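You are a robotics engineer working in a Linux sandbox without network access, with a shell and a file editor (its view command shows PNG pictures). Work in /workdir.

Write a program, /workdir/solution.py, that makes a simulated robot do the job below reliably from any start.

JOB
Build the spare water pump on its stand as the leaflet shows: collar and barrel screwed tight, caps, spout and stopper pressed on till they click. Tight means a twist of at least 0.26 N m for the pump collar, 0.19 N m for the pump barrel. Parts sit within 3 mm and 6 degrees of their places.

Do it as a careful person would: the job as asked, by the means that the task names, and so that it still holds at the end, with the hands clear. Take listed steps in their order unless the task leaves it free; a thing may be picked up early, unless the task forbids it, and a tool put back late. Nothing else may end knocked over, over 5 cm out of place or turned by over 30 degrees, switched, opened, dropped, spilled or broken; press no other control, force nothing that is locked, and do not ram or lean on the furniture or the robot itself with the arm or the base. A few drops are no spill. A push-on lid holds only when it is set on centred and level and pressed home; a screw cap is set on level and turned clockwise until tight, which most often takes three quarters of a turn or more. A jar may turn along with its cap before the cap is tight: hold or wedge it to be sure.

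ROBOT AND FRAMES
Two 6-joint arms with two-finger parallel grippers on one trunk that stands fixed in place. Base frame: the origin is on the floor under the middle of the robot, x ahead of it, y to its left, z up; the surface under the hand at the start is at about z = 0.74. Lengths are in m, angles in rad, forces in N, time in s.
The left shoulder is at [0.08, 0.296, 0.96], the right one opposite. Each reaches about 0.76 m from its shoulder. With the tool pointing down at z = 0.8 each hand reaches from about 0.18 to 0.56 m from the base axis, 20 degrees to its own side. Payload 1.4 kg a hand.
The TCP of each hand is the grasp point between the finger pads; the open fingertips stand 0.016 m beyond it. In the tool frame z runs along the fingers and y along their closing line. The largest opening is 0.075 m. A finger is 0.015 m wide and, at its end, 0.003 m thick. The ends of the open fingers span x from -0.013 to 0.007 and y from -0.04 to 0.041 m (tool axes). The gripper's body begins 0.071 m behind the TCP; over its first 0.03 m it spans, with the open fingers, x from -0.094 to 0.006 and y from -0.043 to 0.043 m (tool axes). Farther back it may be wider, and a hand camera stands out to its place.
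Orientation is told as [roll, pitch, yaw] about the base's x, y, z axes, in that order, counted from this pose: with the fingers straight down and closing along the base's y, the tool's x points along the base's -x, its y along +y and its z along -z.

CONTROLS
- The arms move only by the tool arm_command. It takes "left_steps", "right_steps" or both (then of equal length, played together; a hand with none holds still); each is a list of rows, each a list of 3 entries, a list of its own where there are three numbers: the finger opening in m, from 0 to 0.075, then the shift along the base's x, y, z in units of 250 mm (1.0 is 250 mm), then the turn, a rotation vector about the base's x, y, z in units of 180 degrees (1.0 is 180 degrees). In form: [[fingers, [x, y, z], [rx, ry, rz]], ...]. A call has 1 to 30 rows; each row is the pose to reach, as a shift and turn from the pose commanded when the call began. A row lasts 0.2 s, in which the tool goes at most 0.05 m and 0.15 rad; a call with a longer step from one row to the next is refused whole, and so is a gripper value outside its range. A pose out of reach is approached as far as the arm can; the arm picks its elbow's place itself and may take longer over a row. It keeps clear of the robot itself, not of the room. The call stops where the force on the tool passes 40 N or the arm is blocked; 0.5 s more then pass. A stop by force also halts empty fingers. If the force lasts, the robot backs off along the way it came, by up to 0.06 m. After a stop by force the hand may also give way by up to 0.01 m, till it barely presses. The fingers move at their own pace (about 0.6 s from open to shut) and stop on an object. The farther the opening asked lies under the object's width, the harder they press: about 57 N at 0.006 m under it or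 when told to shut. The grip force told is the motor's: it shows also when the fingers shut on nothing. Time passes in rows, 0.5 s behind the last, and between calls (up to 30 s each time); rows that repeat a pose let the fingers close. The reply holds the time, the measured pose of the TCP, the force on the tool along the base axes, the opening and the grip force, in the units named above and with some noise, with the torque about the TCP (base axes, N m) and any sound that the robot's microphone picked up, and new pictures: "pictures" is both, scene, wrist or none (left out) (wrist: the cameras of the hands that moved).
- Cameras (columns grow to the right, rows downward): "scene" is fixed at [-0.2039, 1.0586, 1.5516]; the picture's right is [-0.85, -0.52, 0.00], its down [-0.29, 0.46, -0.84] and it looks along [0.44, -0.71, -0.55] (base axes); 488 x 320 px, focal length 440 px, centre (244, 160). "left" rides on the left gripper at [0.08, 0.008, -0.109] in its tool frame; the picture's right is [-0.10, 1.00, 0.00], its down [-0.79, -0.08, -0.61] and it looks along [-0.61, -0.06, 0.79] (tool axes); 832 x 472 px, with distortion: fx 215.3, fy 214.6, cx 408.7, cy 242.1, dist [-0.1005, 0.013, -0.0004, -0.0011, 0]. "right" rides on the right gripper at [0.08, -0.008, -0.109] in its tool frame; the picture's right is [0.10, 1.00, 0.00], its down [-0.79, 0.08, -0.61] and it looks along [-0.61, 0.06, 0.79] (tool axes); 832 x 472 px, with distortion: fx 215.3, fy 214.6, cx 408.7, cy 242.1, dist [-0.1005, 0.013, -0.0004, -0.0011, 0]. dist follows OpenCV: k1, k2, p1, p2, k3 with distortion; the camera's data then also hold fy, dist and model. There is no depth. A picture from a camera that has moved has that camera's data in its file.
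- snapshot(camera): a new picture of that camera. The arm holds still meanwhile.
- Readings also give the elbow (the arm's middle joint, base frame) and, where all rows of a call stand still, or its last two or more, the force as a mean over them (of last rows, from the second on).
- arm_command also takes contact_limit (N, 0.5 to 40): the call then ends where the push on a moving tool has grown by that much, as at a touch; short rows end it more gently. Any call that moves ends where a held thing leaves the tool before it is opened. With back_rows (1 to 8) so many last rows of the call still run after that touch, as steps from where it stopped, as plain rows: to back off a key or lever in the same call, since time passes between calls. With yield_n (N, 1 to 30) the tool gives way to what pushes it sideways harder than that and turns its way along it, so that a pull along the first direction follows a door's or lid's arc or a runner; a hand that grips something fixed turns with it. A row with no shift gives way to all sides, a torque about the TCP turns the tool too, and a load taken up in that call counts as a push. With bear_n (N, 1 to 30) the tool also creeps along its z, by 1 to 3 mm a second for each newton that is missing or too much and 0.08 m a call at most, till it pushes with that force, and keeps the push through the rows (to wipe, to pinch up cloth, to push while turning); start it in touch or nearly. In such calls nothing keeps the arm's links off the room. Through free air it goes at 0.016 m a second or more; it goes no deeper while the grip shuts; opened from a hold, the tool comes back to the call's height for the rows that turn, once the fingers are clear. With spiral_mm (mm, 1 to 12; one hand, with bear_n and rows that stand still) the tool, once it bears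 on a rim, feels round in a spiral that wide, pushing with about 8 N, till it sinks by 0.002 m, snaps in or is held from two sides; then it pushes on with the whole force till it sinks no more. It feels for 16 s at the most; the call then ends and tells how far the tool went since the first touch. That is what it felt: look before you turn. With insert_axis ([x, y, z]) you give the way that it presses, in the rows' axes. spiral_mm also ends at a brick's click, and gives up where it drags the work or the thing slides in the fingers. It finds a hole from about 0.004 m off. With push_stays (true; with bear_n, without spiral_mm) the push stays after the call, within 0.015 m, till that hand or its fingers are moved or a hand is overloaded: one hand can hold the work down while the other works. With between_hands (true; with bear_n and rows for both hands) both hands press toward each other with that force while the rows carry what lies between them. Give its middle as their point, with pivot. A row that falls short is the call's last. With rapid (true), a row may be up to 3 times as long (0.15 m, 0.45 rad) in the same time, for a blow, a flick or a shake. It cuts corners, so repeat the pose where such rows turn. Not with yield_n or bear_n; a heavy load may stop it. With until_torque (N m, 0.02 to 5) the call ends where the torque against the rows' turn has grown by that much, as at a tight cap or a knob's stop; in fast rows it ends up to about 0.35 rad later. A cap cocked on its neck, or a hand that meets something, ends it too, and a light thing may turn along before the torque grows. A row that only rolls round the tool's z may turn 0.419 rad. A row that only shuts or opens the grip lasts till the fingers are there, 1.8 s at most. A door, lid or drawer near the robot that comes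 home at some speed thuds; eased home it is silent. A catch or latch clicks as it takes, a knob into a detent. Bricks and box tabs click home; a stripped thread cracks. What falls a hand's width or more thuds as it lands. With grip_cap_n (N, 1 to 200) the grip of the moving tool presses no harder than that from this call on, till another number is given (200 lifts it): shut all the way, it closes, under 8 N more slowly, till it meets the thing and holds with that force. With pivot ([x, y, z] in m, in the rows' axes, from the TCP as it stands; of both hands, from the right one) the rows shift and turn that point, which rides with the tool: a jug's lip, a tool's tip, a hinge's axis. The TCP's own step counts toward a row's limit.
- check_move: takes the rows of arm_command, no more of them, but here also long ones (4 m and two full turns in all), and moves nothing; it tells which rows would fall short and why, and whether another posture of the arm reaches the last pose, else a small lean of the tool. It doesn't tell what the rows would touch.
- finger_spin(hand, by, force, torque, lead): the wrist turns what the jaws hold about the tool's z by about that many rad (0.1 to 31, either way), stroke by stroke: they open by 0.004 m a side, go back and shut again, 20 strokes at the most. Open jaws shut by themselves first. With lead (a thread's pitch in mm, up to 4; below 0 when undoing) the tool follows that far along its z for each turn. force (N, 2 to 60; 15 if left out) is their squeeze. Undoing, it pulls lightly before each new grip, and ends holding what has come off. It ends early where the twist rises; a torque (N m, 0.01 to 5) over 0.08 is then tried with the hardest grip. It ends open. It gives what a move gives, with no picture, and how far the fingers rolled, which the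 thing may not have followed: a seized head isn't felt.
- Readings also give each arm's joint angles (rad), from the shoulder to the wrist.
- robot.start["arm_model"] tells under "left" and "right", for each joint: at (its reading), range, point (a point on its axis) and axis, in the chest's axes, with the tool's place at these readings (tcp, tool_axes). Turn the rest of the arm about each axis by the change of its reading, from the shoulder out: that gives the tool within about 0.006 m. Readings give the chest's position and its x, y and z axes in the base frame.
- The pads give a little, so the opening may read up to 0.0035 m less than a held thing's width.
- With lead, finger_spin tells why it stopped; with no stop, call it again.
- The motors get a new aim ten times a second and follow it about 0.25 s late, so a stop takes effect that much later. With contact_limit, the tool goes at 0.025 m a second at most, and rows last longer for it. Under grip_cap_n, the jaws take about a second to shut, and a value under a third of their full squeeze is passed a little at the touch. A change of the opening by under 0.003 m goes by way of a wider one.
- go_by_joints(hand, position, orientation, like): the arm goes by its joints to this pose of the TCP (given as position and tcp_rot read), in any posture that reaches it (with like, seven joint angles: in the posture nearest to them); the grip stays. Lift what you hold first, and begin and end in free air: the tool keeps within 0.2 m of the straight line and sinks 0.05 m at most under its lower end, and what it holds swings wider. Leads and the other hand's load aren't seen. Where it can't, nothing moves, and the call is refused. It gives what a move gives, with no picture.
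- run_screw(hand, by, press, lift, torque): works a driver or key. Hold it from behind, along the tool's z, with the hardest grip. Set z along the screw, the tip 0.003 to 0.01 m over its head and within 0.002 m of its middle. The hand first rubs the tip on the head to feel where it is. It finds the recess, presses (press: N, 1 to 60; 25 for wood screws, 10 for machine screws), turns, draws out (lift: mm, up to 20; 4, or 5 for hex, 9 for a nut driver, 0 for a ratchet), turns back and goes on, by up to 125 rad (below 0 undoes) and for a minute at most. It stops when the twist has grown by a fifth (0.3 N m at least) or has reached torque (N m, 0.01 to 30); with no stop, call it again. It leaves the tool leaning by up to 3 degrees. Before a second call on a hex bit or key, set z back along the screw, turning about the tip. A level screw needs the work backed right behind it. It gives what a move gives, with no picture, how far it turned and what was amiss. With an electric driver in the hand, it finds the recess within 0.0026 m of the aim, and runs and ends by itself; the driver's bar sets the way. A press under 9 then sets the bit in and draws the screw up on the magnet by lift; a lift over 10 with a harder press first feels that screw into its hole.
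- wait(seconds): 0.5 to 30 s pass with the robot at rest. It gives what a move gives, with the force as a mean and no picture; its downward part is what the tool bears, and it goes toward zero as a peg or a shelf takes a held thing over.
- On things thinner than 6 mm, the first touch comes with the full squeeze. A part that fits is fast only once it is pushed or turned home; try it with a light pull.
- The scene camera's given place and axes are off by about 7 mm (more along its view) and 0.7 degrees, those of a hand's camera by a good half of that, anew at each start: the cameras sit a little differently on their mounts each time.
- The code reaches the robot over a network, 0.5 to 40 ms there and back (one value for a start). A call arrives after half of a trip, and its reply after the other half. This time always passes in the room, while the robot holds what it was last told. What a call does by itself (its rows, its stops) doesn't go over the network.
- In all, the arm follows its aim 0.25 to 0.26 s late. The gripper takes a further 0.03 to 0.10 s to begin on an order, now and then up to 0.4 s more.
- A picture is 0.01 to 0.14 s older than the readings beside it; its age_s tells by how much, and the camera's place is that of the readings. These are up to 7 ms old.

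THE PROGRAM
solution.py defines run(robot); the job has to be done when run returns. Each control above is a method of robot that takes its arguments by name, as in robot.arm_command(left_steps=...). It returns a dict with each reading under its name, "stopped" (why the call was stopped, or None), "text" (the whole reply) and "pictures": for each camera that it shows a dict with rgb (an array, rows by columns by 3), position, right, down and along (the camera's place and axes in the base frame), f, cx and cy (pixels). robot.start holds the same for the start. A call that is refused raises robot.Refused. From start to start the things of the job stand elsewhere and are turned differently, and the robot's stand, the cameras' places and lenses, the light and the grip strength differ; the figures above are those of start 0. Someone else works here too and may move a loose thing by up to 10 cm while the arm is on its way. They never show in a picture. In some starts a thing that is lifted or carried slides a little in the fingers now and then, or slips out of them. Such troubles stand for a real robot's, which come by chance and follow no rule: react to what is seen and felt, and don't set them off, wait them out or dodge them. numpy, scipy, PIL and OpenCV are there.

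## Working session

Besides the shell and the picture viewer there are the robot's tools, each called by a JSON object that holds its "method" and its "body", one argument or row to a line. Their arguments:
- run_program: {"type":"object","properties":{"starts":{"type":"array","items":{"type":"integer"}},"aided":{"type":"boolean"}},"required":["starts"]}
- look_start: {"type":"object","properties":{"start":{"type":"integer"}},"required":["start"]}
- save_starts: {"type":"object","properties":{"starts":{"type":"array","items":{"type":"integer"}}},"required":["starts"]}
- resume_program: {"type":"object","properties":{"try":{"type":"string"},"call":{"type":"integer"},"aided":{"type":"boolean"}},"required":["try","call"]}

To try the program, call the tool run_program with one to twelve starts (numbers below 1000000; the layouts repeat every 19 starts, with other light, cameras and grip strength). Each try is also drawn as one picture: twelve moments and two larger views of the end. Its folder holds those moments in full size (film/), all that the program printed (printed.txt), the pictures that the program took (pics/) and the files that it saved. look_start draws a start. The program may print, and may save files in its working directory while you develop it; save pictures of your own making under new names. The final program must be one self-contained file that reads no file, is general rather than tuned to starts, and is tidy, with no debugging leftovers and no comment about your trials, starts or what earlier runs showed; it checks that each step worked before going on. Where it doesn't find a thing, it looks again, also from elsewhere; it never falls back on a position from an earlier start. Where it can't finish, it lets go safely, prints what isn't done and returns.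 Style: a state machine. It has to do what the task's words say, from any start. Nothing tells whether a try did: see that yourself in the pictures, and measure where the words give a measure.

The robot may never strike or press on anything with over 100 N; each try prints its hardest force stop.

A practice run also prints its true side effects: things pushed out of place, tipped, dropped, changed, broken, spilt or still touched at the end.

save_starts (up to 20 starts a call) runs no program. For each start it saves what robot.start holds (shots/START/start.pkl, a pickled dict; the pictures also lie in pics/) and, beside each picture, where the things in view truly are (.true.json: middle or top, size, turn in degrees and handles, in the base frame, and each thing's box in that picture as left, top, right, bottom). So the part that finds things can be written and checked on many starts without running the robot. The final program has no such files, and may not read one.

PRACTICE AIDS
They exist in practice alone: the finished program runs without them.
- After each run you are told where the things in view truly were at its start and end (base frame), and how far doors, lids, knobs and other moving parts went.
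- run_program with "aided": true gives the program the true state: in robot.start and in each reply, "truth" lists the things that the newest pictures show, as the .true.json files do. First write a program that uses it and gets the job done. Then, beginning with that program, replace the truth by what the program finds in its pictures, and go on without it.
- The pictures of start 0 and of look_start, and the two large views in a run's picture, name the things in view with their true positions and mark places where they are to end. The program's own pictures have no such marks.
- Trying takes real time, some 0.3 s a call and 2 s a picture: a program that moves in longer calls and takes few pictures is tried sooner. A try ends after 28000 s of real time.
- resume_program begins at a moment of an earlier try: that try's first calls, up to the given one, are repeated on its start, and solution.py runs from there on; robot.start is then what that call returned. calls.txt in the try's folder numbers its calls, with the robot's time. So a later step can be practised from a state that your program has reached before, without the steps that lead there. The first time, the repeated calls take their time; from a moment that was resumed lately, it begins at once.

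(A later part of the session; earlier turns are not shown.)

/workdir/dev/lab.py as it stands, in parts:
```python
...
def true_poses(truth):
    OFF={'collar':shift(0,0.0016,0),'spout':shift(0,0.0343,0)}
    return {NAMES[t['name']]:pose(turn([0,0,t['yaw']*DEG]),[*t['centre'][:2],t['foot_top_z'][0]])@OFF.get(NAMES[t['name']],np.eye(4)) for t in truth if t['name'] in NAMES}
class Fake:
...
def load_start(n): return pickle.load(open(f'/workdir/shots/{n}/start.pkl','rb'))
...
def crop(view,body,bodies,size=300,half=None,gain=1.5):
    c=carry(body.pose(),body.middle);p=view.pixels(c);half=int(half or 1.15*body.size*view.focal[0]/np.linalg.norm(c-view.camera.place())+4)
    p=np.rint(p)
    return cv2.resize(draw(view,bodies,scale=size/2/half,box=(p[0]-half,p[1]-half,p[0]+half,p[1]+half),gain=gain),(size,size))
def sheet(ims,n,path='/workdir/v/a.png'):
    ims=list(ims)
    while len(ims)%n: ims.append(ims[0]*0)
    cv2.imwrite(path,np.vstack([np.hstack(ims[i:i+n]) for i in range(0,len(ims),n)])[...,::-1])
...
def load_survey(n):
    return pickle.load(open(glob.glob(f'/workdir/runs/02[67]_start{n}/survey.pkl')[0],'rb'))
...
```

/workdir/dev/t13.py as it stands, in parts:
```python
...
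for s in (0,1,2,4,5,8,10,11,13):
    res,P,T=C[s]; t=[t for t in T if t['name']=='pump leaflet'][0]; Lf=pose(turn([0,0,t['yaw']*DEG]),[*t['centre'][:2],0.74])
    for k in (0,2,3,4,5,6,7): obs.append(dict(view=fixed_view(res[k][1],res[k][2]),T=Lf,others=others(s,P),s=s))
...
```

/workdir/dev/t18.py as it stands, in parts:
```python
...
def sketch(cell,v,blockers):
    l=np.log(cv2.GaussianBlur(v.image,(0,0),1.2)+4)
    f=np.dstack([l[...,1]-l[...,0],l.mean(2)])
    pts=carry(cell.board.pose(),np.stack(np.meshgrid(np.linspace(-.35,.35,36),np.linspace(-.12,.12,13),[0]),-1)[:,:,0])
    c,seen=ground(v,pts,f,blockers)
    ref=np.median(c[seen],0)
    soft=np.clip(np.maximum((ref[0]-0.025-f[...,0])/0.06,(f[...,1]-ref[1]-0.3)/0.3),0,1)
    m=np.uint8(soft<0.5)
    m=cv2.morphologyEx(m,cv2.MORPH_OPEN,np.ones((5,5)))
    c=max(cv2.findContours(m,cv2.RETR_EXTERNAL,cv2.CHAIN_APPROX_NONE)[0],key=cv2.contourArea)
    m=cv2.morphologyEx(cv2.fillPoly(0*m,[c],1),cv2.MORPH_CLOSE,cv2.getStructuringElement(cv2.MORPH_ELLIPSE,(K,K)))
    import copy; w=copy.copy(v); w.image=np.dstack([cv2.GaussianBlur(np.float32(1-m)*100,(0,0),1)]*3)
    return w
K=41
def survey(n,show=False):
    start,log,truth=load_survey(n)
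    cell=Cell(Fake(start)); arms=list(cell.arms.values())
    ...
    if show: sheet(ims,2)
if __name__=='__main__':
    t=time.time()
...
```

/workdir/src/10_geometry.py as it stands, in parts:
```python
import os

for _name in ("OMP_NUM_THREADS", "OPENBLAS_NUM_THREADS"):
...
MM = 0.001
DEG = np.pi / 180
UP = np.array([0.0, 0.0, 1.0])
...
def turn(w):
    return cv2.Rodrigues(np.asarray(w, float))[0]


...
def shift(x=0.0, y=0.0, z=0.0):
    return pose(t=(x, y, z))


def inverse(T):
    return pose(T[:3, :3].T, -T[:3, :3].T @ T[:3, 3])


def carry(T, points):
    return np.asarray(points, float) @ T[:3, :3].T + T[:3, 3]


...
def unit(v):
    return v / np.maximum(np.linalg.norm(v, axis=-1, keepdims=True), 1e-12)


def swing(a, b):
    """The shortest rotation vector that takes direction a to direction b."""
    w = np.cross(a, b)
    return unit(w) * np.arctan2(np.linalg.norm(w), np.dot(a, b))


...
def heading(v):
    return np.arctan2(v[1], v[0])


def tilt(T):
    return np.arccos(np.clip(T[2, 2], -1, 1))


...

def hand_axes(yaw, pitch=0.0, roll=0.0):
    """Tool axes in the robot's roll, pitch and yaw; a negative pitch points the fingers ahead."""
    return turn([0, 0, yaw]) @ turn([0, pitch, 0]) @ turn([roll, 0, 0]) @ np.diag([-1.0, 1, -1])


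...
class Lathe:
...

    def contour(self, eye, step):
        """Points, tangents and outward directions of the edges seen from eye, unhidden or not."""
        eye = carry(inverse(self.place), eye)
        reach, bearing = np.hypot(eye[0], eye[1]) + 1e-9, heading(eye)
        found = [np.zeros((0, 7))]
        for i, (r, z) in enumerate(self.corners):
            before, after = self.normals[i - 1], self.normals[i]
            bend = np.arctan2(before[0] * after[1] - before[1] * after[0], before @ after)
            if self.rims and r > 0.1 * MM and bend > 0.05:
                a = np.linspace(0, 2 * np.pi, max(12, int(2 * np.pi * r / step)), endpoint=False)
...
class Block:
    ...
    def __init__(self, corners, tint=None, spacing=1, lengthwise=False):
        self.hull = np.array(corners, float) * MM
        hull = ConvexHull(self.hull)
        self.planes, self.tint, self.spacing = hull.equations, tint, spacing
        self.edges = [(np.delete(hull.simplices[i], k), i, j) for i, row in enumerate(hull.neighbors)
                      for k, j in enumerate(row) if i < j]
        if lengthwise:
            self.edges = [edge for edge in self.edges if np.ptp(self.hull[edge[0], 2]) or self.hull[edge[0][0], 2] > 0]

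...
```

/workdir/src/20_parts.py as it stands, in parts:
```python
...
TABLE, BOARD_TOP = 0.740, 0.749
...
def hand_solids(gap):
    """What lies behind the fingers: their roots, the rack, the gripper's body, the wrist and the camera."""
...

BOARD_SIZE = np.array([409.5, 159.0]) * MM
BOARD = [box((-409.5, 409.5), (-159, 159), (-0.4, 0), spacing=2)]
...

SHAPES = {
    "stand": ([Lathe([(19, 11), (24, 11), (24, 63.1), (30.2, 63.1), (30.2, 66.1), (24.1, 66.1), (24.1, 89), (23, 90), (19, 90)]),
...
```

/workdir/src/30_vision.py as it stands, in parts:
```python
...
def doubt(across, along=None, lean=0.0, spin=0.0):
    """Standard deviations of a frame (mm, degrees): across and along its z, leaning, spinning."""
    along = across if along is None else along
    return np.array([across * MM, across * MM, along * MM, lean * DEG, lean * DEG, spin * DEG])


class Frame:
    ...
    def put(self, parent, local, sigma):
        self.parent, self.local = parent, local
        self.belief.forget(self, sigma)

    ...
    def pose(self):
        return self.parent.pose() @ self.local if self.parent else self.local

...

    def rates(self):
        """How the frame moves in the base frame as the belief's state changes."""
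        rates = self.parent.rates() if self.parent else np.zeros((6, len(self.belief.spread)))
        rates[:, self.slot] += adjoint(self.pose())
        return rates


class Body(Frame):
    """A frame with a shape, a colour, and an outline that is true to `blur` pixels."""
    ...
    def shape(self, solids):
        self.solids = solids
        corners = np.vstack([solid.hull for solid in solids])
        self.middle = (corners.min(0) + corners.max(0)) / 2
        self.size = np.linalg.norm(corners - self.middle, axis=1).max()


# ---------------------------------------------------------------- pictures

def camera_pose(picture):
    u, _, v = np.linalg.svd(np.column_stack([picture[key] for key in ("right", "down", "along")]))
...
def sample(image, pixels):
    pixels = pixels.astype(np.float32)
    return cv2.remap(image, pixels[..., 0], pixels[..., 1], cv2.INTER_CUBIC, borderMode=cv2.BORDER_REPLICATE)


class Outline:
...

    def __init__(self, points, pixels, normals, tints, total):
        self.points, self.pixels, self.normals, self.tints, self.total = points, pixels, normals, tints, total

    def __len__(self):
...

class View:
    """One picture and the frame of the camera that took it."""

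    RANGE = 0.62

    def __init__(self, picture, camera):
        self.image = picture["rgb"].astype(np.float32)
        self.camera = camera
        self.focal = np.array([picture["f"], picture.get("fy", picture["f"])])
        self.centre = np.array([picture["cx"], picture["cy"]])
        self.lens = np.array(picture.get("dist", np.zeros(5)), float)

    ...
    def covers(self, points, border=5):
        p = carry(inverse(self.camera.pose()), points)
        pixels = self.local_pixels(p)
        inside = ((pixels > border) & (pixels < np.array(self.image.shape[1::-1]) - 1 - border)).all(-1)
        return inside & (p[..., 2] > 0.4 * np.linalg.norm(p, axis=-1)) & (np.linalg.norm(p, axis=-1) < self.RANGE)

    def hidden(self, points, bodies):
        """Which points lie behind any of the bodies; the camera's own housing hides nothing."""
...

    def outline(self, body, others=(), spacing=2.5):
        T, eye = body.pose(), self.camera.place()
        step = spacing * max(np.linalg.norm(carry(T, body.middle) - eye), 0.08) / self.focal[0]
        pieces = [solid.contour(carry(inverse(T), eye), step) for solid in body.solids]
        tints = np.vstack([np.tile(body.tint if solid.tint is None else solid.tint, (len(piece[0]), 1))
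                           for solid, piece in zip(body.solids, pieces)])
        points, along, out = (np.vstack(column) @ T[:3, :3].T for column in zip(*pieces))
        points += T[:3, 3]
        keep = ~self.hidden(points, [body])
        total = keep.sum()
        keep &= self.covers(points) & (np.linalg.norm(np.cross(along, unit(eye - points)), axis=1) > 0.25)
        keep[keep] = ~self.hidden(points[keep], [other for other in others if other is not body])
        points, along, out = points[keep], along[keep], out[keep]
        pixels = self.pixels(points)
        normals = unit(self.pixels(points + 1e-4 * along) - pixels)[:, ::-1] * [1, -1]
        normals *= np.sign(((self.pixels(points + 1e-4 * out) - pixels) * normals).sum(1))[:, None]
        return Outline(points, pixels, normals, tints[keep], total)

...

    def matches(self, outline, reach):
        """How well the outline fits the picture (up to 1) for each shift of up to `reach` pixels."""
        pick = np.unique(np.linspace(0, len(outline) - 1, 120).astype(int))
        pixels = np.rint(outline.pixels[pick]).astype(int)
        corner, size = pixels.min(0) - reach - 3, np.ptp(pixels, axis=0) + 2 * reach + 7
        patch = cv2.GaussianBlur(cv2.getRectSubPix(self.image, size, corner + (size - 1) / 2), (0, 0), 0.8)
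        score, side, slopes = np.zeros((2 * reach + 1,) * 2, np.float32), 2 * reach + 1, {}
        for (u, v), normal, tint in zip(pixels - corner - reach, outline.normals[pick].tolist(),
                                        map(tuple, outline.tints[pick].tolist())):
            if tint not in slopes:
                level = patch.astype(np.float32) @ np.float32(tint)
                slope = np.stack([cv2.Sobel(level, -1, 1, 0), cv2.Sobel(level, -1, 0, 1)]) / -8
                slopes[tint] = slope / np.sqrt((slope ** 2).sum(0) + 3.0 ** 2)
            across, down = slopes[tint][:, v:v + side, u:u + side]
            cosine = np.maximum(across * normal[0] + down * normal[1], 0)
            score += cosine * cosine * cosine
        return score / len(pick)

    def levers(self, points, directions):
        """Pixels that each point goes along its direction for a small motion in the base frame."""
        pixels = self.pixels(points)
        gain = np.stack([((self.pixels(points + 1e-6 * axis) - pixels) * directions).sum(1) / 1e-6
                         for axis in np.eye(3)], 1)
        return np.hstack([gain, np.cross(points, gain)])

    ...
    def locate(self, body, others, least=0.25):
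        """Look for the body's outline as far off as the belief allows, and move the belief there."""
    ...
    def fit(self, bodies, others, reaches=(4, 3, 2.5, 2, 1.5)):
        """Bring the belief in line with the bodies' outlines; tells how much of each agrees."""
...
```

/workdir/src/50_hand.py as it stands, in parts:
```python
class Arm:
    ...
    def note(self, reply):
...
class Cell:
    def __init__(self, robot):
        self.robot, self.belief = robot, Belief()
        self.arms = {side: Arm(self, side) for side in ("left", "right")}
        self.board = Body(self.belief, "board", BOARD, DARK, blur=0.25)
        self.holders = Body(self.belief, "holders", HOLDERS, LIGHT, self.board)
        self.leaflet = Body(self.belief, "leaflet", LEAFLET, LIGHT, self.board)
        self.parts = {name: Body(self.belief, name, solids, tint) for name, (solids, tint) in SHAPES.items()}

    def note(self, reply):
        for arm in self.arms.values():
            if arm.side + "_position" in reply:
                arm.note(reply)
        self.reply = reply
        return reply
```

View /workdir/v/a.png

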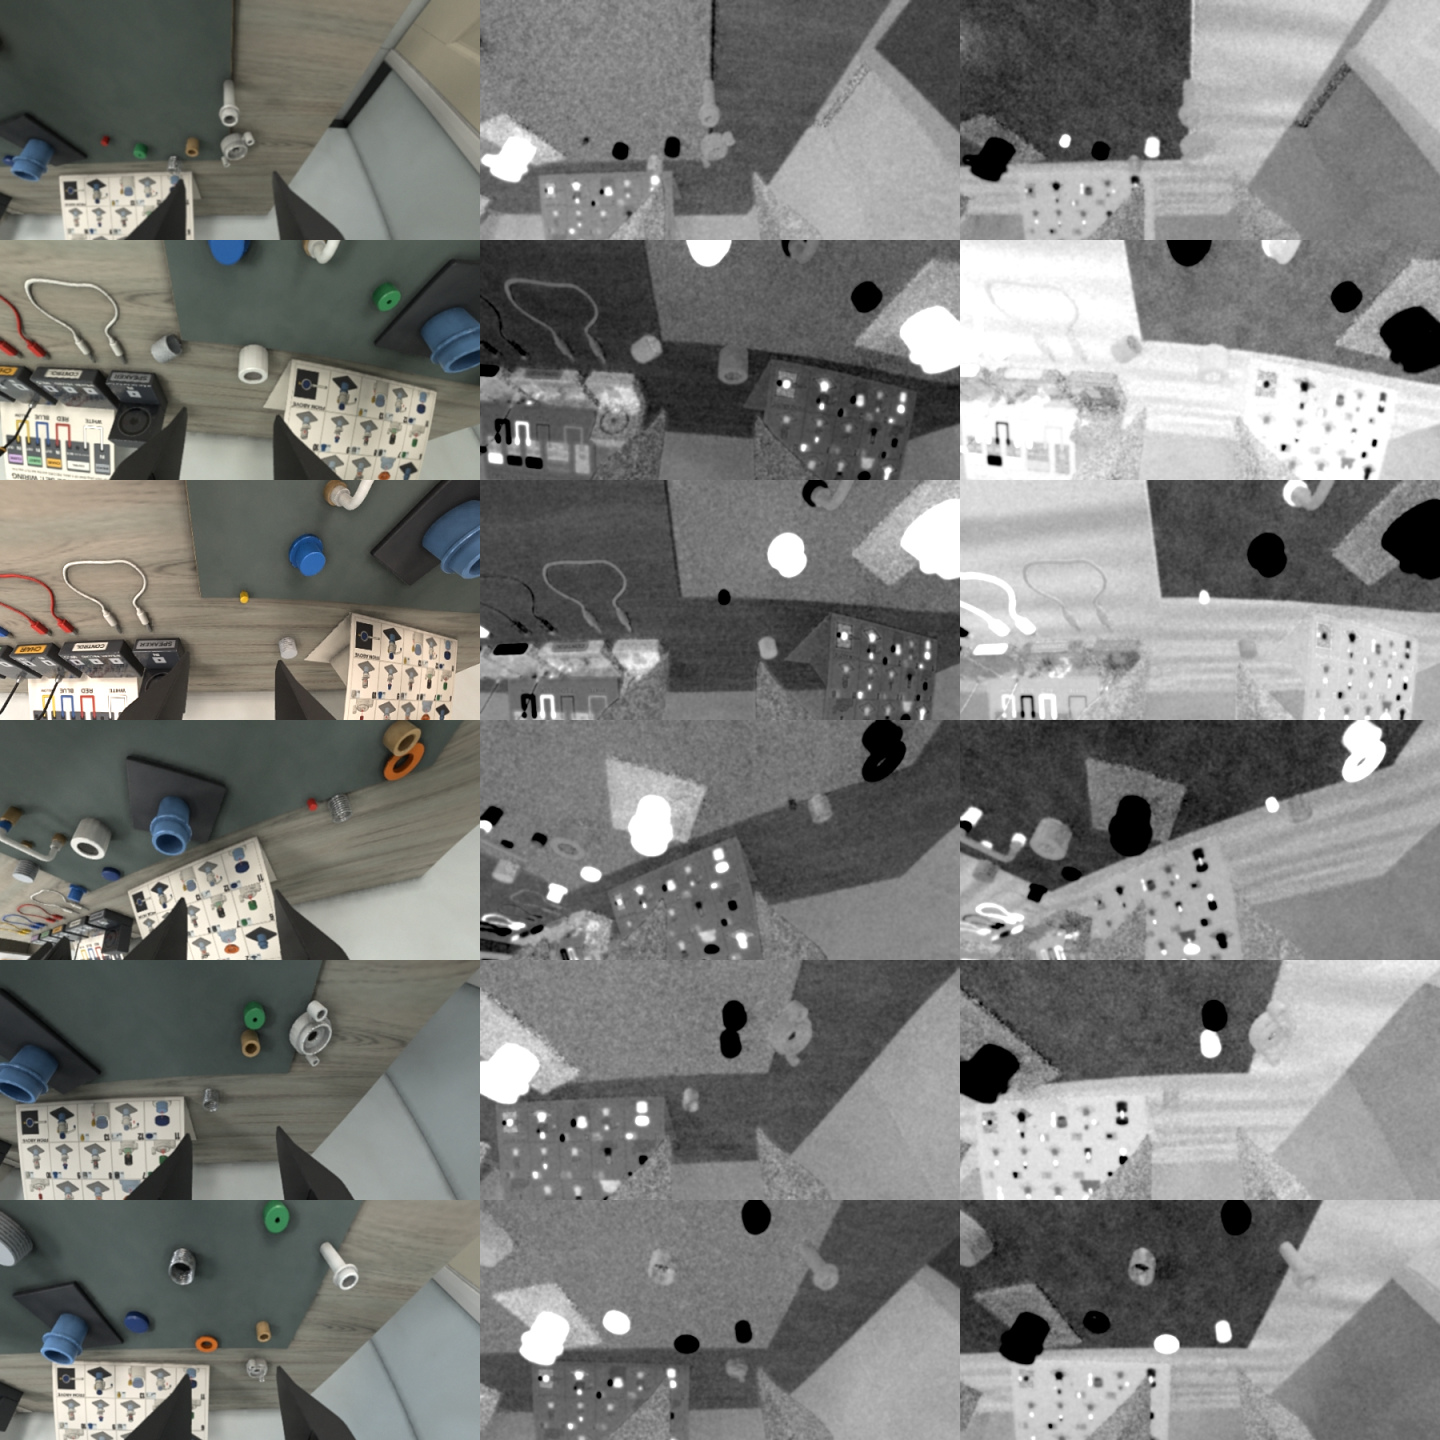

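```bash
cd /workdir; python - <<'E'
p='src/10_geometry.py'; s=open(p).read()
s=s.replace("import os\n","import copy\nimport heapq\nimport os\nfrom collections import Counter, namedtuple\n",1)
s=s.replace('''    def contour(self, eye, step):
        """Points, tangents''','''    def skin(self, step):
        """Points all over the surface that doesn't face the axis."""
        rings = np.vstack([corner + np.linspace(0, 1, int(np.linalg.norm(side) / step) + 2)[:, None] * side
                           for corner, side, normal in zip(self.corners, self.sides, self.normals) if normal[0] > -0.5])
        return carry(self.place, [(r * np.cos(a), r * np.sin(a), z) for r, z in np.unique(rings.round(6), axis=0)
                                  for a in np.linspace(0, 2 * np.pi, 4 * int(1.6 * r / step + 2), endpoint=False)])

    def contour(self, eye, step):
        """Points, tangents''',1)
s=s.replace('''    def contour(self, eye, step):
        seen = self.planes''','''    def skin(self, step):
        points = []
        for triangle in self.triangles:
            lengths = np.linalg.norm(triangle - np.roll(triangle, 1, 0), axis=1)
            a, b, c = np.roll(triangle, 2 - lengths.argmax(), 0)
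            u, v = np.meshgrid(*[np.linspace(0, 1, int(np.linalg.norm(end - a) / step / self.spacing) + 2)
                                 for end in (b, c)])
            points.append(a + u[u + v < 1.001, None] * (b - a) + v[u + v < 1.001, None] * (c - a))
        return np.unique(np.vstack(points).round(3), axis=0)

    def contour(self, eye, step):
        seen = self.planes''',1)
s=s.replace('''        self.edges = [(np.delete''','''        self.triangles = self.hull[hull.simplices]
        self.edges = [(np.delete''',1)
s=s.replace('''def hand_axes(''','''def grid(xs, ys, z=0.0):
    return np.stack(np.meshgrid(xs, ys, [z], indexing="ij"), -1)[:, :, 0]


def ramp(value, zero, one):
    return np.clip((value - zero) / (one - zero), 0, 1)


def hand_axes(''',1)
open(p,'w').write(s)

p='src/30_vision.py'; s=open(p).read()
s=s.replace('''    def rates(self):
        """How the frame moves''','''    def frozen(self, parent):
        """A copy that stays where the frame is now, as seen from `parent`."""
        still = copy.copy(self)
        still.parent, still.local = parent, inverse(parent.pose()) @ self.pose()
        return still

    def rates(self):
        """How the frame moves''',1)
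a=s.index('    def matches(self'); b=s.index('    def levers(self')
s=s[:a]+'''    def matches(self, outline, reach, likeness=None):
        """How well the outline fits the picture (up to 1) for each shift of up to `reach` pixels.

        With an image of how like the body each pixel's colour is, only edges of that colour count."""
        pick = np.unique(np.linspace(0, len(outline) - 1, 120).astype(int))
        pixels = np.rint(outline.pixels[pick]).astype(int)
        corner, size = pixels.min(0) - reach - 3, np.ptp(pixels, axis=0) + 2 * reach + 7

        def patch(image):
            return cv2.GaussianBlur(cv2.getRectSubPix(image, size, corner + (size - 1) / 2, patchType=cv2.CV_32F),
                                    (0, 0), 0.8)

        def slope(tint):
            level, trust = patch(self.image) @ np.float32(tint), 1
            if likeness is not None and tint == outline.tint:
                like = patch(likeness)
                level, trust = level + 0.1 * like, ramp(cv2.dilate(like, np.ones((5, 5))), -60, 130) ** (1 / 3)
            fall = np.stack([cv2.Sobel(level, -1, 1, 0), cv2.Sobel(level, -1, 0, 1)]) / -8
            return trust * fall / np.sqrt((fall ** 2).sum(0) + 3.0 ** 2)

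        tints = list(map(tuple, outline.tints[pick].tolist()))
        slopes, side = {tint: slope(tint) for tint in set(tints)}, 2 * reach + 1
        score = np.zeros((side, side), np.float32)
        for (u, v), normal, tint in zip(pixels - corner - reach, outline.normals[pick].tolist(), tints):
            across, down = slopes[tint][:, v:v + side, u:u + side]
            cosine = np.maximum(across * normal[0] + down * normal[1], 0)
            score += cosine * cosine * cosine
        return score / len(pick)

'''+s[b:]
s=s.replace('''    def __init__(self, points, pixels, normals, tints, total):
        self.points, self.pixels, self.normals, self.tints, self.total = points, pixels, normals, tints, total
''','''    def __init__(self, points, pixels, normals, tints, tint, total):
        self.points, self.pixels, self.normals = points, pixels, normals
        self.tints, self.tint, self.total = tints, tint, total
''').replace("tints[keep], total)","tints[keep], body.tint, total)")
s=s.replace('''class View:''','''class View:''')
s=s.replace('''    def outline(self, body''','''    def shows(self, points, blockers):
        flat = points.reshape(-1, 3)
        seen = self.covers(flat)
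        seen[seen] = ~self.hidden(flat[seen], blockers)
        return seen.reshape(points.shape[:-1])

    def outline(self, body''',1)
s=s.replace('''

# ---------------------------------------------------------------- pictures''','''

class Part(Body):
    """A body that is handled. `rests` are its stable poses on a level surface, upright first."""

    def __init__(self, belief, name, parent):
        super().__init__(belief, name, *SHAPES[name], parent)
        self.skin = np.vstack([solid.skin(5 * MM) for solid in self.solids])
        self.round, self.rests = len(self.solids) == 1, [np.eye(4)]
        centre, planes = self.skin.mean(0), ConvexHull(self.skin).equations
        heights = -(planes[:, :3] @ centre + planes[:, 3])
        stable = ((centre + planes[:, :3] * heights[:, None]) @ planes[:, :3].T + planes[:, 3]).max(1) < 1e-6
        for *down, offset in planes[stable][heights[stable].argsort()]:
            down = np.array([np.hypot(*down[:2]), 0, down[2]] if self.round else down)
            if all(down @ rest[2, :3] > -0.8 for rest in self.rests):
                self.rests.append(pose(turn(swing(down + [1e-6, 0, 0], -UP)), (0, 0, -offset)))
        self.rests = [pose(t=-carry(rest, self.middle) * [1, 1, 0]) @ rest for rest in self.rests]


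# ---------------------------------------------------------------- pictures''',1)
open(p,'w').write(s)
p='src/50_hand.py'; s=open(p).read()
s=s.replace("{name: Body(self.belief, name, solids, tint) for name, (solids, tint) in SHAPES.items()}","{name: Part(self.belief, name, self.board) for name in SHAPES}")
open(p,'w').write(s)
E
cd dev; python - <<'E'
from lab import *
t=time.time();c=Cell(Fake(load_start(0)));print(time.time()-t)
for n,b in c.parts.items(): print(n,len(b.skin),[(round(tilt(r)/DEG),round(r[2,3]*1000)) for r in b.rests])
print([len(s.skin(5*MM)) for s in LEAFLET+HOLDERS+hand_solids(0.075)])
E
```

```text
0.057448625564575195
stand 2606 [(0, 0), (114, 58), (114, 58), (120, 66), (120, 66), (180, 90)]
seal 320 [(0, 0), (180, 11)]
tube 476 [(0, 0), (85, 8), (180, 84)]
pin 128 [(0, 0), (90, 6), (180, 18)]
spring 300 [(0, 0), (180, 34), (90, 16)]
bellows 460 [(0, 0), (90, 20), (180, 40), (135, 41)]
plunger 544 [(0, 0), (102, 25), (180, 40)]
collar 1012 [(0, 0), (180, 34), (90, 28), (90, 28), (90, 28), (90, 28)]
valve cap 252 [(0, 0), (180, 23), (90, 13)]
barrel 680 [(0, 0), (180, 50), (90, 28)]
push cap 336 [(0, 0), (180, 17), (90, 21)]
spout 1008 [(0, 0), (95, 10), (95, 10)]
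stopper 136 [(0, 0), (90, 7), (180, 24)]
[2112, 260, 120, 176, 168, 308, 308, 1440, 1304, 1276, 768, 608]
```

```bash
cd /workdir; python - <<'E'
p='src/30_vision.py'; s=open(p).read()
s=s.replace("        for *down, offset in planes[stable]","        stable &= heights < 0.95 * np.linalg.norm(self.skin - centre, axis=1).max()\n        for *down, offset in planes[stable]")
s=s.replace('self.image = picture["rgb"].astype(np.float32)','self.image = np.ascontiguousarray(picture["rgb"])')
s=s.replace('''    return cv2.remap(image, pixels[..., 0], pixels[..., 1], cv2.INTER_CUBIC, borderMode=cv2.BORDER_REPLICATE)
''','''    return np.float32(cv2.remap(image, pixels[..., 0], pixels[..., 1], cv2.INTER_CUBIC,
                                borderMode=cv2.BORDER_REPLICATE))
''')
open(p,'w').write(s)
E
cat > src/35_search.py <<'E'


# ---------------------------------------------------------------- finding things

def hues(view, board, blockers):
    """Redness, blueness and brightness of each pixel, measured against the colour of the board."""
    image = cv2.GaussianBlur(np.float32(view.image), (0, 0), 1.0)
    points = carry(board.pose(), grid(np.linspace(-0.36, 0.36, 48), np.linspace(-0.13, 0.13, 16)))
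    colours = sample(image, view.pixels(points))[view.shows(points, blockers)]
    if len(colours) < 20:
        return None
    red, green, blue = np.moveaxis(np.log(image / (np.median(colours, axis=0) + 1) + 0.15), 2, 0)
    return red - green, blue - green, (red + green + blue) / 3 - np.log(1.15)


def best_place(votes, points, template, spins):
    """The pose at which a template, a function of its own x and y, gathers most votes on a map."""
    offsets = grid(*[np.arange(-44, 45) * np.linalg.norm(points[1, 0] - points[0, 0])] * 2)
    scores = np.array([cv2.filter2D(np.float32(votes), -1, np.float32(template(*(offsets @ turn(spin * UP)).T[:2]).T),
                                    borderType=cv2.BORDER_CONSTANT) for spin in spins])
    k, i, j = np.unravel_index(scores.argmax(), scores.shape)
    return pose(turn(spins[k] * UP), points[i, j])


def board_guess(views, blockers):
    """Where the pictures show a green area of the board's size."""
    points, votes = grid(np.arange(0.1, 0.8, 0.01), np.arange(-0.7, 0.9, 0.01), BOARD_TOP), 0
    for view, hands in zip(views, blockers):
        red, green, _ = np.log(sample(cv2.blur(view.image, (5, 5)), view.pixels(points)) + 4).transpose(2, 0, 1)
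        seen = view.shows(points, hands)
        votes = votes + seen * (2 * ramp(green - red, *np.percentile((green - red)[seen], [40, 90])) - 1)
    return best_place(votes, points, lambda x, y: (abs(x) < BOARD_SIZE[0]) & (abs(y) < BOARD_SIZE[1]),
                      np.arange(-120, -59, 3) * DEG)


def fit_board(view, board, blockers):
    """Fit the board to the area that has its colour, which shadows along its edges don't have."""
    colours = hues(view, board, blockers)
    if colours is None:
        return 0
    area = cv2.morphologyEx(np.uint8((colours[0] < 0.05) & (colours[2] < 0.42)), cv2.MORPH_OPEN, np.ones((5, 5)))
    border = max(cv2.findContours(area, cv2.RETR_EXTERNAL, cv2.CHAIN_APPROX_NONE)[0], key=cv2.contourArea)
    area = cv2.morphologyEx(cv2.fillPoly(0 * area, [border], 1), cv2.MORPH_CLOSE,
                            cv2.getStructuringElement(cv2.MORPH_ELLIPSE, (41, 41)))
    sketch = copy.copy(view)
    sketch.image = np.dstack([cv2.GaussianBlur(200 * (1 - area), (0, 0), 1)] * 3)
    return sketch.fit([board], blockers, (60, 45, 30, 20, 14, 10, 7, 5, 4, 3))[board]


class Sighting:
    """A view that is kept for searching, with images of how like each part's colour its pixels are."""

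    BENCH = grid(np.arange(-0.57, 0.57, 0.005), np.arange(-0.19, 0.32, 0.005))

    def __init__(self, view, board, hands, colours):
        self.view, self.board = copy.copy(view), board
        self.view.camera, self.hands = view.camera.frozen(board), [hand.frozen(board) for hand in hands]
        red, blue, light = colours
        bench = carry(board.pose(), self.BENCH)
        self.seen = self.view.shows(bench[1::3, 1::3], hands).repeat(3, 0).repeat(3, 1)[:len(bench), :bench.shape[1]]
        beside = (abs(self.BENCH[..., :2]) - BOARD_SIZE).max(2)
        table = view.pixels(bench)[self.seen & (beside > 0.015) & (beside < 0.06) & (self.BENCH[..., 1] > -0.15)]
        table_blue, table_light = (np.median(sample(image, table[None])) if len(table) else usual
                                   for image, usual in ((blue, -0.05), (light, 0.45)))
        likeness = {None: np.min([ramp(red, 0.02, 0.06), ramp(red, 0.26, 0.2), ramp(blue - table_blue, 0.018, 0.045),
                                  ramp(blue, 0.2, 0.12), ramp(light, -0.25, 0)], axis=0),
                    "leaflet": ramp(light - table_light, 0.1, 0.4)}
        for name, (a, b) in HUES.items():
            along, across = (red * a + blue * b) / np.hypot(a, b), abs(red * b - blue * a) / np.hypot(a, b)
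            likeness[name] = ramp(along / np.hypot(a, b), 0.3, 0.65) * ramp(across - 0.2 * along, 0.13, 0.03)
        self.images = {name: np.uint8(255 * image) for name, image in likeness.items()}

    def likeness(self, body):
        return self.images.get(body.name, self.images[None])

    def map(self, body, height):
        """How like the body the bench looks, on a level at that height over the board."""
        return self.seen * sample(self.likeness(body),
                                  self.view.pixels(carry(self.board.pose(), self.BENCH + height * UP))) / 255


def leaflet_guess(leaflet, sightings):
    """Where a bright sheet of the leaflet's width rises from the table, in the board's frame."""
    votes = sum(s.map(leaflet, -4 * MM) for s in sightings) / (sum(s.seen for s in sightings) + 0.5)
    points = Sighting.BENCH[::2, ::2] + (TABLE - BOARD_TOP) * UP
    foot = best_place((votes * (Sighting.BENCH[..., 1] > BOARD_SIZE[1]))[::2, ::2], points,
                      lambda x, y: (abs(y) < 0.035) * (abs(x) < 0.26) * np.where((abs(x) < 0.21) & (y > -MM), 1, -1),
                      np.arange(-21, 22, 3) * DEG)
    return foot @ shift(y=91 * MM)


Find = namedtuple("Find", "score part place flat")


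class Finder:
    """Looks for parts in kept views: first by their colour, then by their outline in each resting pose."""

    SHIFTS = grid(*[np.linspace(-0.024, 0.024, 33)] * 2)

    def __init__(self, cell, sightings):
        self.cell, self.sightings = cell, sightings

    def spots(self, part, height):
        """Places on the bench where something has about the part's colour and size."""
        size = np.clip(np.ptp(part.skin[:, 0]) / 0.01, 1.2, 5)
        votes = 0
        for sighting in self.sightings:
            like = np.float32(sighting.map(part, height))
            blob = cv2.GaussianBlur(like, (0, 0), 0.6 * size) - cv2.GaussianBlur(like, (0, 0), 2 * size)
            votes = votes + np.sqrt(np.maximum(cv2.dilate(blob, np.ones((3, 3))), 0))
        votes = cv2.GaussianBlur(votes / (sum(s.seen for s in self.sightings) + 0.5), (0, 0), 1)
        peaks = (votes == cv2.dilate(votes, np.ones((7, 7)))) & (votes > 0.1)
        return Sighting.BENCH[peaks][np.argsort(-votes[peaks])]

    def poses(self, part, spot, rest):
        """Ways in which the part may rest so at a spot: flat on a surface, or leaning over an edge."""
        upright, radius = rest is part.rests[0], min(np.ptp(part.skin[:, 0]) / 2, 0.03)
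        ring = np.array([turn(a * UP)[:, 0] for a in np.arange(16) * np.pi / 8])
        floors = self.cell.floor(spot + (radius + 6 * MM) * ring, part)
        supports = [(shift(z=height), np.ptp(floors) == 0) for height in np.unique(floors)]
        if np.ptp(floors) and radius > 0.012 and part.name != "stand":
            downhill = unit((floors.mean() - floors) @ ring)
            supports.append((pose(turn(0.27 * np.cross(UP, downhill)), (floors.min() + 0.27 * radius) * UP), False))
        spins = 1 if part.round and abs(rest[2, 2]) > 0.99 else 9 if part.name == "stand" else 18
        return [(pose(t=spot) @ support @ pose(turn(k * 20 * DEG * UP)) @ rest, flat and upright)
                for support, flat in supports for k in range(spins)]

    def judge(self, part, place, sightings, others):
        """How well the views show the part near a pose, and the pose shifted to where they do best."""
        ghost = copy.copy(part)
        ghost.parent, ghost.local = self.cell.board, place
        middle, total, weight = carry(place, part.middle), 0, 0.15
        for sighting in sightings:
            view = sighting.view
            outline = view.outline(ghost, sighting.hands + others)
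            share = len(outline) / max(outline.total, 1)
            if share > 0.4 and len(outline) > 7:
                centre = view.pixels(carry(self.cell.board.pose(), middle))
                shifts = view.pixels(carry(self.cell.board.pose(), middle + self.SHIFTS)) - centre
                reach = int(min(np.abs(shifts).max(), 30)) + 2
                score = cv2.dilate(view.matches(outline, reach, sighting.likeness(part)), np.ones((3, 3)))
                score = np.maximum(score, 0.85 * cv2.dilate(score, np.ones((7, 7))))
                total, weight = total + share * sample(score, shifts + reach), weight + share
        total = cv2.GaussianBlur(total + np.zeros(self.SHIFTS.shape[:2]), (0, 0), 0.6)
        return total.max() / weight, pose(t=self.SHIFTS[np.unravel_index(total.argmax(), total.shape)]) @ place

    def finds(self, part, rests, near=None):
        """The best match at each likely spot, if given within 0.14 m of `near`."""
        board, found = self.cell.board.pose(), []
        others = [body for body in self.cell.things() if body is not part]
        taken = [carry(inverse(board) @ body.pose(), body.middle) for body in others if body in self.cell.loose()]
        for rest in rests:
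            height = carry(rest, part.middle)[2] - 3 * MM
            spots = [spot for spot in self.spots(part, height) if (near is None or np.hypot(*(spot - near)[:2]) < 0.14)
                     and all(np.hypot(*(spot - place)[:2]) > 0.015 for place in taken)]
            for spot in spots[:6 if part.name in HUES else 14]:
                point = carry(board, spot + height * UP)
                sightings = sorted((s for s in self.sightings if s.view.shows(point[None], s.hands + others[:1]).all()),
                                   key=lambda s: np.linalg.norm(s.view.camera.place() - point) ** 2
                                   / max(unit(point - s.view.camera.place()) @ s.view.camera.pose()[:3, 2], 0.1))[:4]
                tried = []
                for k, (place, flat) in enumerate(self.poses(part, spot, rest)):
                    tried.append((*self.judge(part, place, sightings[:1], others), flat))
                    if k == 3 and max(score for score, _, _ in tried) < 0.2:
                        break
                tried = [Find(score, part, place, flat) for first, place, flat in sorted(tried, key=lambda t: -t[0])[:3]
                         if first > 0.15 for score, place in [self.judge(part, place, sightings, others)]]
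                found += sorted(tried, key=lambda find: -find.score)[:1]
        return found
E
python - <<'E'
p='/workdir/src/20_parts.py'; s=open(p).read()
s=s.replace('''SHAPES = {''','''# Redness and blueness against the board; the other parts are white or grey.
HUES = {"stand": (-0.17, 0.28), "seal": (0.67, -0.7), "pin": (1.11, -0.08), "plunger": (-0.49, 0.51),
        "valve cap": (-0.53, -0.34), "push cap": (-0.17, 0.45), "stopper": (0.28, -0.97)}
SHAPES = {''')
open(p,'w').write(s)
p='/workdir/src/50_hand.py'; s=open(p).read()
s+='''
    def loose(self):
        return [part for part in self.parts.values() if part.known and part.parent is self.board]

    def things(self):
        return [body for body in (self.leaflet, self.holders, *self.parts.values()) if body.known]

    def hands(self):
        return [body for arm in self.arms.values() for body in (arm.fingers, arm.hand)]

    def floor(self, points, part=None):
        """The height of what lies under points, all in the board's frame: table, board or the stand's plate."""
        heights = np.where((abs(points[..., :2]) < BOARD_SIZE).all(-1), 0, TABLE - BOARD_TOP)
        stand = self.parts["stand"]
        if stand.known and part is not stand:
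            local = carry(inverse(stand.pose()) @ self.board.pose(), points)
            heights[(abs(local[..., :2]) < PLATE[:2]).all(-1)] = PLATE[2]
        return heights
'''
open(p,'w').write(s)
p='/workdir/src/20_parts.py'; s=open(p).read()
s=s.replace("BOARD_SIZE = np.array([409.5, 159.0]) * MM","BOARD_SIZE, PLATE = np.array([409.5, 159.0]) * MM, np.array([69.6, 59.3, 11]) * MM")
open(p,'w').write(s)
E
cat > dev/t21.py <<'E'
from lab import *
def replay(cell,start,log):
    for k in range(8):
        if k<2: A=list(cell.arms.values())[k]; cell.note(start); yield A,A.view(start)
        else:
            side,rd,pic=log[k-2]; cell.note(rd); A=cell.arms[side]; yield A,A.view({'pictures':{side:pic}})
def prepare(n):
    start,log,truth=load_survey(n)
    cell=Cell(Fake(start)); hands=cell.hands()
    cell.board.put(None,board_guess([View(start['pictures'][A.side],A.camera) for A in cell.arms.values()],[hands]*2),doubt(40,1,0.05,5))
    S=[]
    for A,v in replay(cell,start,log):
        if v.locate(A.fingers,hands): v.fit([A.fingers],hands)
        if fit_board(v,cell.board,hands)>0.35: S.append(Sighting(v,cell.board,hands,hues(v,cell.board,hands)))
    return cell,S,truth
def tposes(truth):
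    T=true_poses(truth); tb=T['board'].copy(); tb[2,3]=BOARD_TOP
    for t in truth:
        if t['name']=='pump leaflet': T['leaflet']=pose(turn([0,0,t['yaw']*DEG]),[*t['centre'][:2],0.74])
    return {k:inverse(tb)@v for k,v in T.items()}
if __name__=='__main__':
  for n in map(int,sys.argv[1:]):
    t=time.time(); cell,S,truth=prepare(n); T=tposes(truth); t1=time.time()
    cell.leaflet.local=leaflet_guess(cell.leaflet,S); cell.leaflet.known=cell.holders.known=True
    D=inverse(T['leaflet'])@cell.leaflet.local
    line='%d views %d leaflet %s %.0f |'%(n,len(S),np.round(D[:2,3]*1000),heading(D[:,0])/DEG)
    F=Finder(cell,S)
    for name,p in cell.parts.items():
        if name=='spout': continue
        f=F.finds(p,p.rests[:1]); d=[np.linalg.norm((x.place-T[name])[:2,3]) for x in f]
        good=max([x.score for x,e in zip(f,d) if e<0.015],default=0); bad=max([x.score for x,e in zip(f,d) if e>=0.015],default=0)
        line+=' %s %.0f/%.0f%s'%(name[:4],good*100,bad*100,'!' if good<bad+0.05 else '')
    print(line,'t %.1f %.1f'%(t1-t,time.time()-t1),flush=True)
E
cd dev; python t21.py 0 1 2
```

```text
0 views 8 leaflet [-1. -2.] 0 | stan 43/0 seal 86/14 tube 73/34 pin 73/0 spri 56/39 bell 76/51 plun 74/35 coll 67/27 valv 67/0 barr 87/43 push 88/43 stop 79/18 t 1.8 3.9
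1 views 8 leaflet [1. 4.] 3 | stan 36/0 seal 86/16 tube 0/33! pin 89/0 spri 50/36 bell 87/48 plun 81/23 coll 61/29 valv 71/0 barr 85/31 push 83/46 stop 82/16 t 1.6 3.9
2 views 8 leaflet [-22.  -1.] 1 | stan 43/0 seal 83/0 tube 81/27 pin 88/16 spri 68/41 bell 85/50 plun 81/23 coll 52/27 valv 68/0 barr 86/30 push 82/47 stop 86/15 t 1.4 3.1
```

```bash
cd /workdir/dev; (python t21.py 3 4 5 6 7 8 9 10 > /tmp/a.txt &  python t21.py 11 12 13 14 15 16 17 18 > /tmp/b.txt; wait); cat /tmp/a.txt /tmp/b.txt
```

```text
3 views 8 leaflet [-5.  5.] 0 | stan 48/0 seal 84/0 tube 78/32 pin 84/16 spri 65/37 bell 86/52 plun 77/34 coll 53/24 valv 59/0 barr 67/37 push 88/44 stop 83/15 t 1.4 3.5
4 views 8 leaflet [13. -2.] -3 | stan 46/0 seal 87/0 tube 65/30 pin 89/0 spri 45/35 bell 86/48 plun 79/34 coll 58/30 valv 68/0 barr 89/33 push 90/53 stop 87/21 t 1.5 3.8
5 views 8 leaflet [-16.   1.] 3 | stan 45/0 seal 73/21 tube 69/33 pin 90/0 spri 51/37 bell 72/55 plun 74/27 coll 70/31 valv 66/0 barr 88/37 push 80/41 stop 87/18 t 1.6 3.9
6 views 8 leaflet [3. 8.] 3 | stan 47/0 seal 86/18 tube 69/33 pin 88/0 spri 52/43 bell 89/52 plun 79/32 coll 71/30 valv 69/0 barr 89/41 push 84/49 stop 86/20 t 1.6 4.9
7 views 8 leaflet [-22.   6.] 0 | stan 46/0 seal 90/0 tube 70/32 pin 86/0 spri 60/42 bell 73/50 plun 81/24 coll 53/27 valv 79/0 barr 87/37 push 88/44 stop 84/19 t 1.6 3.6
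8 views 8 leaflet [-7.  8.] -2 | stan 45/0 seal 88/0 tube 82/26 pin 89/16 spri 42/34 bell 89/49 plun 81/32 coll 49/24 valv 62/0 barr 85/35 push 86/45 stop 89/38 t 1.7 3.5
9 views 8 leaflet [1. 0.] 0 | stan 53/15 seal 0/82! tube 0/73! pin 65/0 spri 56/34 bell 89/48 plun 85/36 coll 0/60! valv 55/0 barr 82/47 push 82/67 stop 80/16 t 1.4 4.2
10 views 8 leaflet [-10.   1.] -5 | stan 42/0 seal 88/0 tube 79/30 pin 88/19 spri 36/35! bell 90/49 plun 82/29 coll 56/26 valv 65/0 barr 88/33 push 82/57 stop 83/14 t 1.5 3.9
11 views 8 leaflet [-2.  2.] -2 | stan 40/0 seal 84/0 tube 78/32 pin 90/18 spri 62/33 bell 86/45 plun 80/23 coll 43/24 valv 66/0 barr 82/38 push 88/42 stop 85/22 t 1.4 3.7
12 views 8 leaflet [-7.  1.] 0 | stan 45/0 seal 86/0 tube 78/59 pin 89/0 spri 59/39 bell 87/53 plun 78/34 coll 54/28 valv 63/0 barr 84/44 push 85/47 stop 86/15 t 1.5 3.9
13 views 8 leaflet [ 3. -1.] -0 | stan 45/0 seal 89/0 tube 83/27 pin 90/15 spri 60/38 bell 77/51 plun 83/34 coll 52/25 valv 68/0 barr 87/36 push 89/47 stop 82/27 t 1.6 4.7
14 views 8 leaflet [-3.  4.] -1 | stan 49/0 seal 86/0 tube 80/34 pin 90/14 spri 41/42! bell 85/54 plun 79/33 coll 60/28 valv 58/0 barr 86/37 push 89/51 stop 84/18 t 1.5 4.8
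15 views 8 leaflet [-3.  5.] -1 | stan 49/0 seal 86/21 tube 83/29 pin 90/0 spri 53/34 bell 81/48 plun 78/31 coll 38/30 valv 71/0 barr 87/34 push 87/42 stop 88/0 t 1.6 3.3
16 views 8 leaflet [8. 2.] -1 | stan 42/0 seal 84/0 tube 75/28 pin 86/0 spri 62/41 bell 90/56 plun 83/26 coll 58/32 valv 69/0 barr 79/47 push 88/39 stop 85/24 t 1.8 3.2
17 views 8 leaflet [-2. -6.] 0 | stan 44/0 seal 88/0 tube 80/26 pin 86/0 spri 55/37 bell 76/55 plun 81/33 coll 52/28 valv 65/0 barr 79/32 push 76/53 stop 83/0 t 1.5 4.1
18 views 7 leaflet [-6. -7.] 0 | stan 51/0 seal 89/0 tube 81/28 pin 87/0 spri 55/39 bell 0/60! plun 75/32 coll 63/28 valv 74/0 barr 81/32 push 84/43 stop 76/21 t 1.5 3.6
```

```bash
cd /workdir; python - <<'E'
p='src/30_vision.py'; s=open(p).read()
s=s.replace('''    def __init__(self, points, pixels, normals, tints, tint, total):
        self.points, self.pixels, self.normals = points, pixels, normals
        self.tints, self.tint, self.total = tints, tint, total
''','''    def __init__(self, points, pixels, normals, tints, total):
        self.points, self.pixels, self.normals, self.tints, self.total = points, pixels, normals, tints, total
''').replace("tints[keep], body.tint, total)","tints[keep], total)").replace(" and tint == outline.tint:",":")
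open(p,'w').write(s)
p='src/35_search.py'; s=open(p).read()
s=s.replace('''        self.images = {''','''        likeness["stand"] = np.maximum(likeness["stand"], np.min([ramp(red + blue, 0.05, 0.12), ramp(red, 0.2, 0.15),
                                                                  ramp(blue, 0.01, 0.04), ramp(light, 0.25, 0.1)], axis=0))
        self.images = {''')
open(p,'w').write(s)
E
cd dev; cat > t22.py <<'E'
from t21 import *
n=int(sys.argv[1]); name=sys.argv[2]
cell,S,truth=prepare(n); T=tposes(truth); cell.leaflet.local=leaflet_guess(cell.leaflet,S); cell.leaflet.known=cell.holders.known=True
F=Finder(cell,S); p=cell.parts[name]; print(T[name][:3,3]); print(F.spots(p,p.middle[2]-0.003)[:16,:2])
for x in F.finds(p,p.rests[:1]): print(round(x.score,2),x.place[:3,3],tilt(x.place)/DEG,(heading(x.place[:,0])-heading(T[name][:,0]))/DEG)
p.local=T[name]; ims=[]; ims2=[]
for s in S:
    if s.view.covers(p.place()):
        ims.append(crop(s.view,p,[p],size=220,half=40)); v=copy.copy(s.view); v.image=np.dstack([s.likeness(p)]*3); ims2.append(crop(v,p,[p],size=220,half=40,gain=1))
sheet(ims+ims2,len(ims))
E
python t22.py 1 stand;  python t22.py 1 tube
```

```text
[ 0.089 -0.065  0.   ]
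[[ 0.105 -0.075]
 [ 0.085 -0.075]
 [ 0.14  -0.055]
 [ 0.515  0.295]
 [ 0.035 -0.055]
 [ 0.375 -0.065]
 [ 0.54   0.255]
 [-0.135  0.265]
 [-0.08  -0.07 ]
 [ 0.195  0.225]
 [ 0.105  0.225]
 [ 0.085 -0.19 ]
 [ 0.335 -0.19 ]
 [-0.31   0.12 ]
 [-0.055 -0.19 ]
 [ 0.1    0.315]]
0.45 [ 0.0885 -0.066   0.    ] 0.0 -2.0000000000000027
0.48 [ 0.088 -0.066  0.   ] 0.0 -2.0000000000000027
[-0.229  0.151  0.   ]
[[ 0.185  0.09 ]
 [-0.3    0.115]
 [-0.135  0.   ]
 [ 0.37   0.055]
 [ 0.235 -0.005]
 [-0.135  0.035]
 [ 0.54   0.235]
 [ 0.39   0.035]
 [-0.57   0.305]
 [ 0.405  0.075]
 [-0.34  -0.19 ]
 [-0.12   0.245]
 [-0.57   0.005]
 [-0.05   0.235]
 [-0.225  0.15 ]
 [ 0.565  0.29 ]]
0.23 [0.191 0.09  0.   ] 0.0 -76.99999999999999
0.24 [-0.315   0.1225  0.    ] 0.0 -76.99999999999999
0.23 [-0.1425 -0.003   0.    ] 0.0 -76.99999999999999
0.33 [0.364 0.052 0.   ] 0.0 -76.99999999999999
0.19 [ 0.235 -0.005  0.   ] 0.0 -76.99999999999999
0.19 [-0.126  0.068  0.   ] 0.0 -76.99999999999999
0.18 [ 0.5475  0.2575 -0.009 ] 0.0 -76.99999999999999
0.29 [0.405 0.044 0.   ] 0.0 -76.99999999999999
0.31 [ 0.405   0.0495 -0.009 ] 0.0 -76.99999999999999
0.23 [-0.3475 -0.1855 -0.009 ] 0.0 -76.99999999999999
0.23 [-0.108  0.272 -0.009] 0.0 -76.99999999999999
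0.27 [-0.618 -0.013 -0.009] 0.0 -76.99999999999999
0.22 [-0.032  0.262 -0.009] 0.0 -76.99999999999999
```

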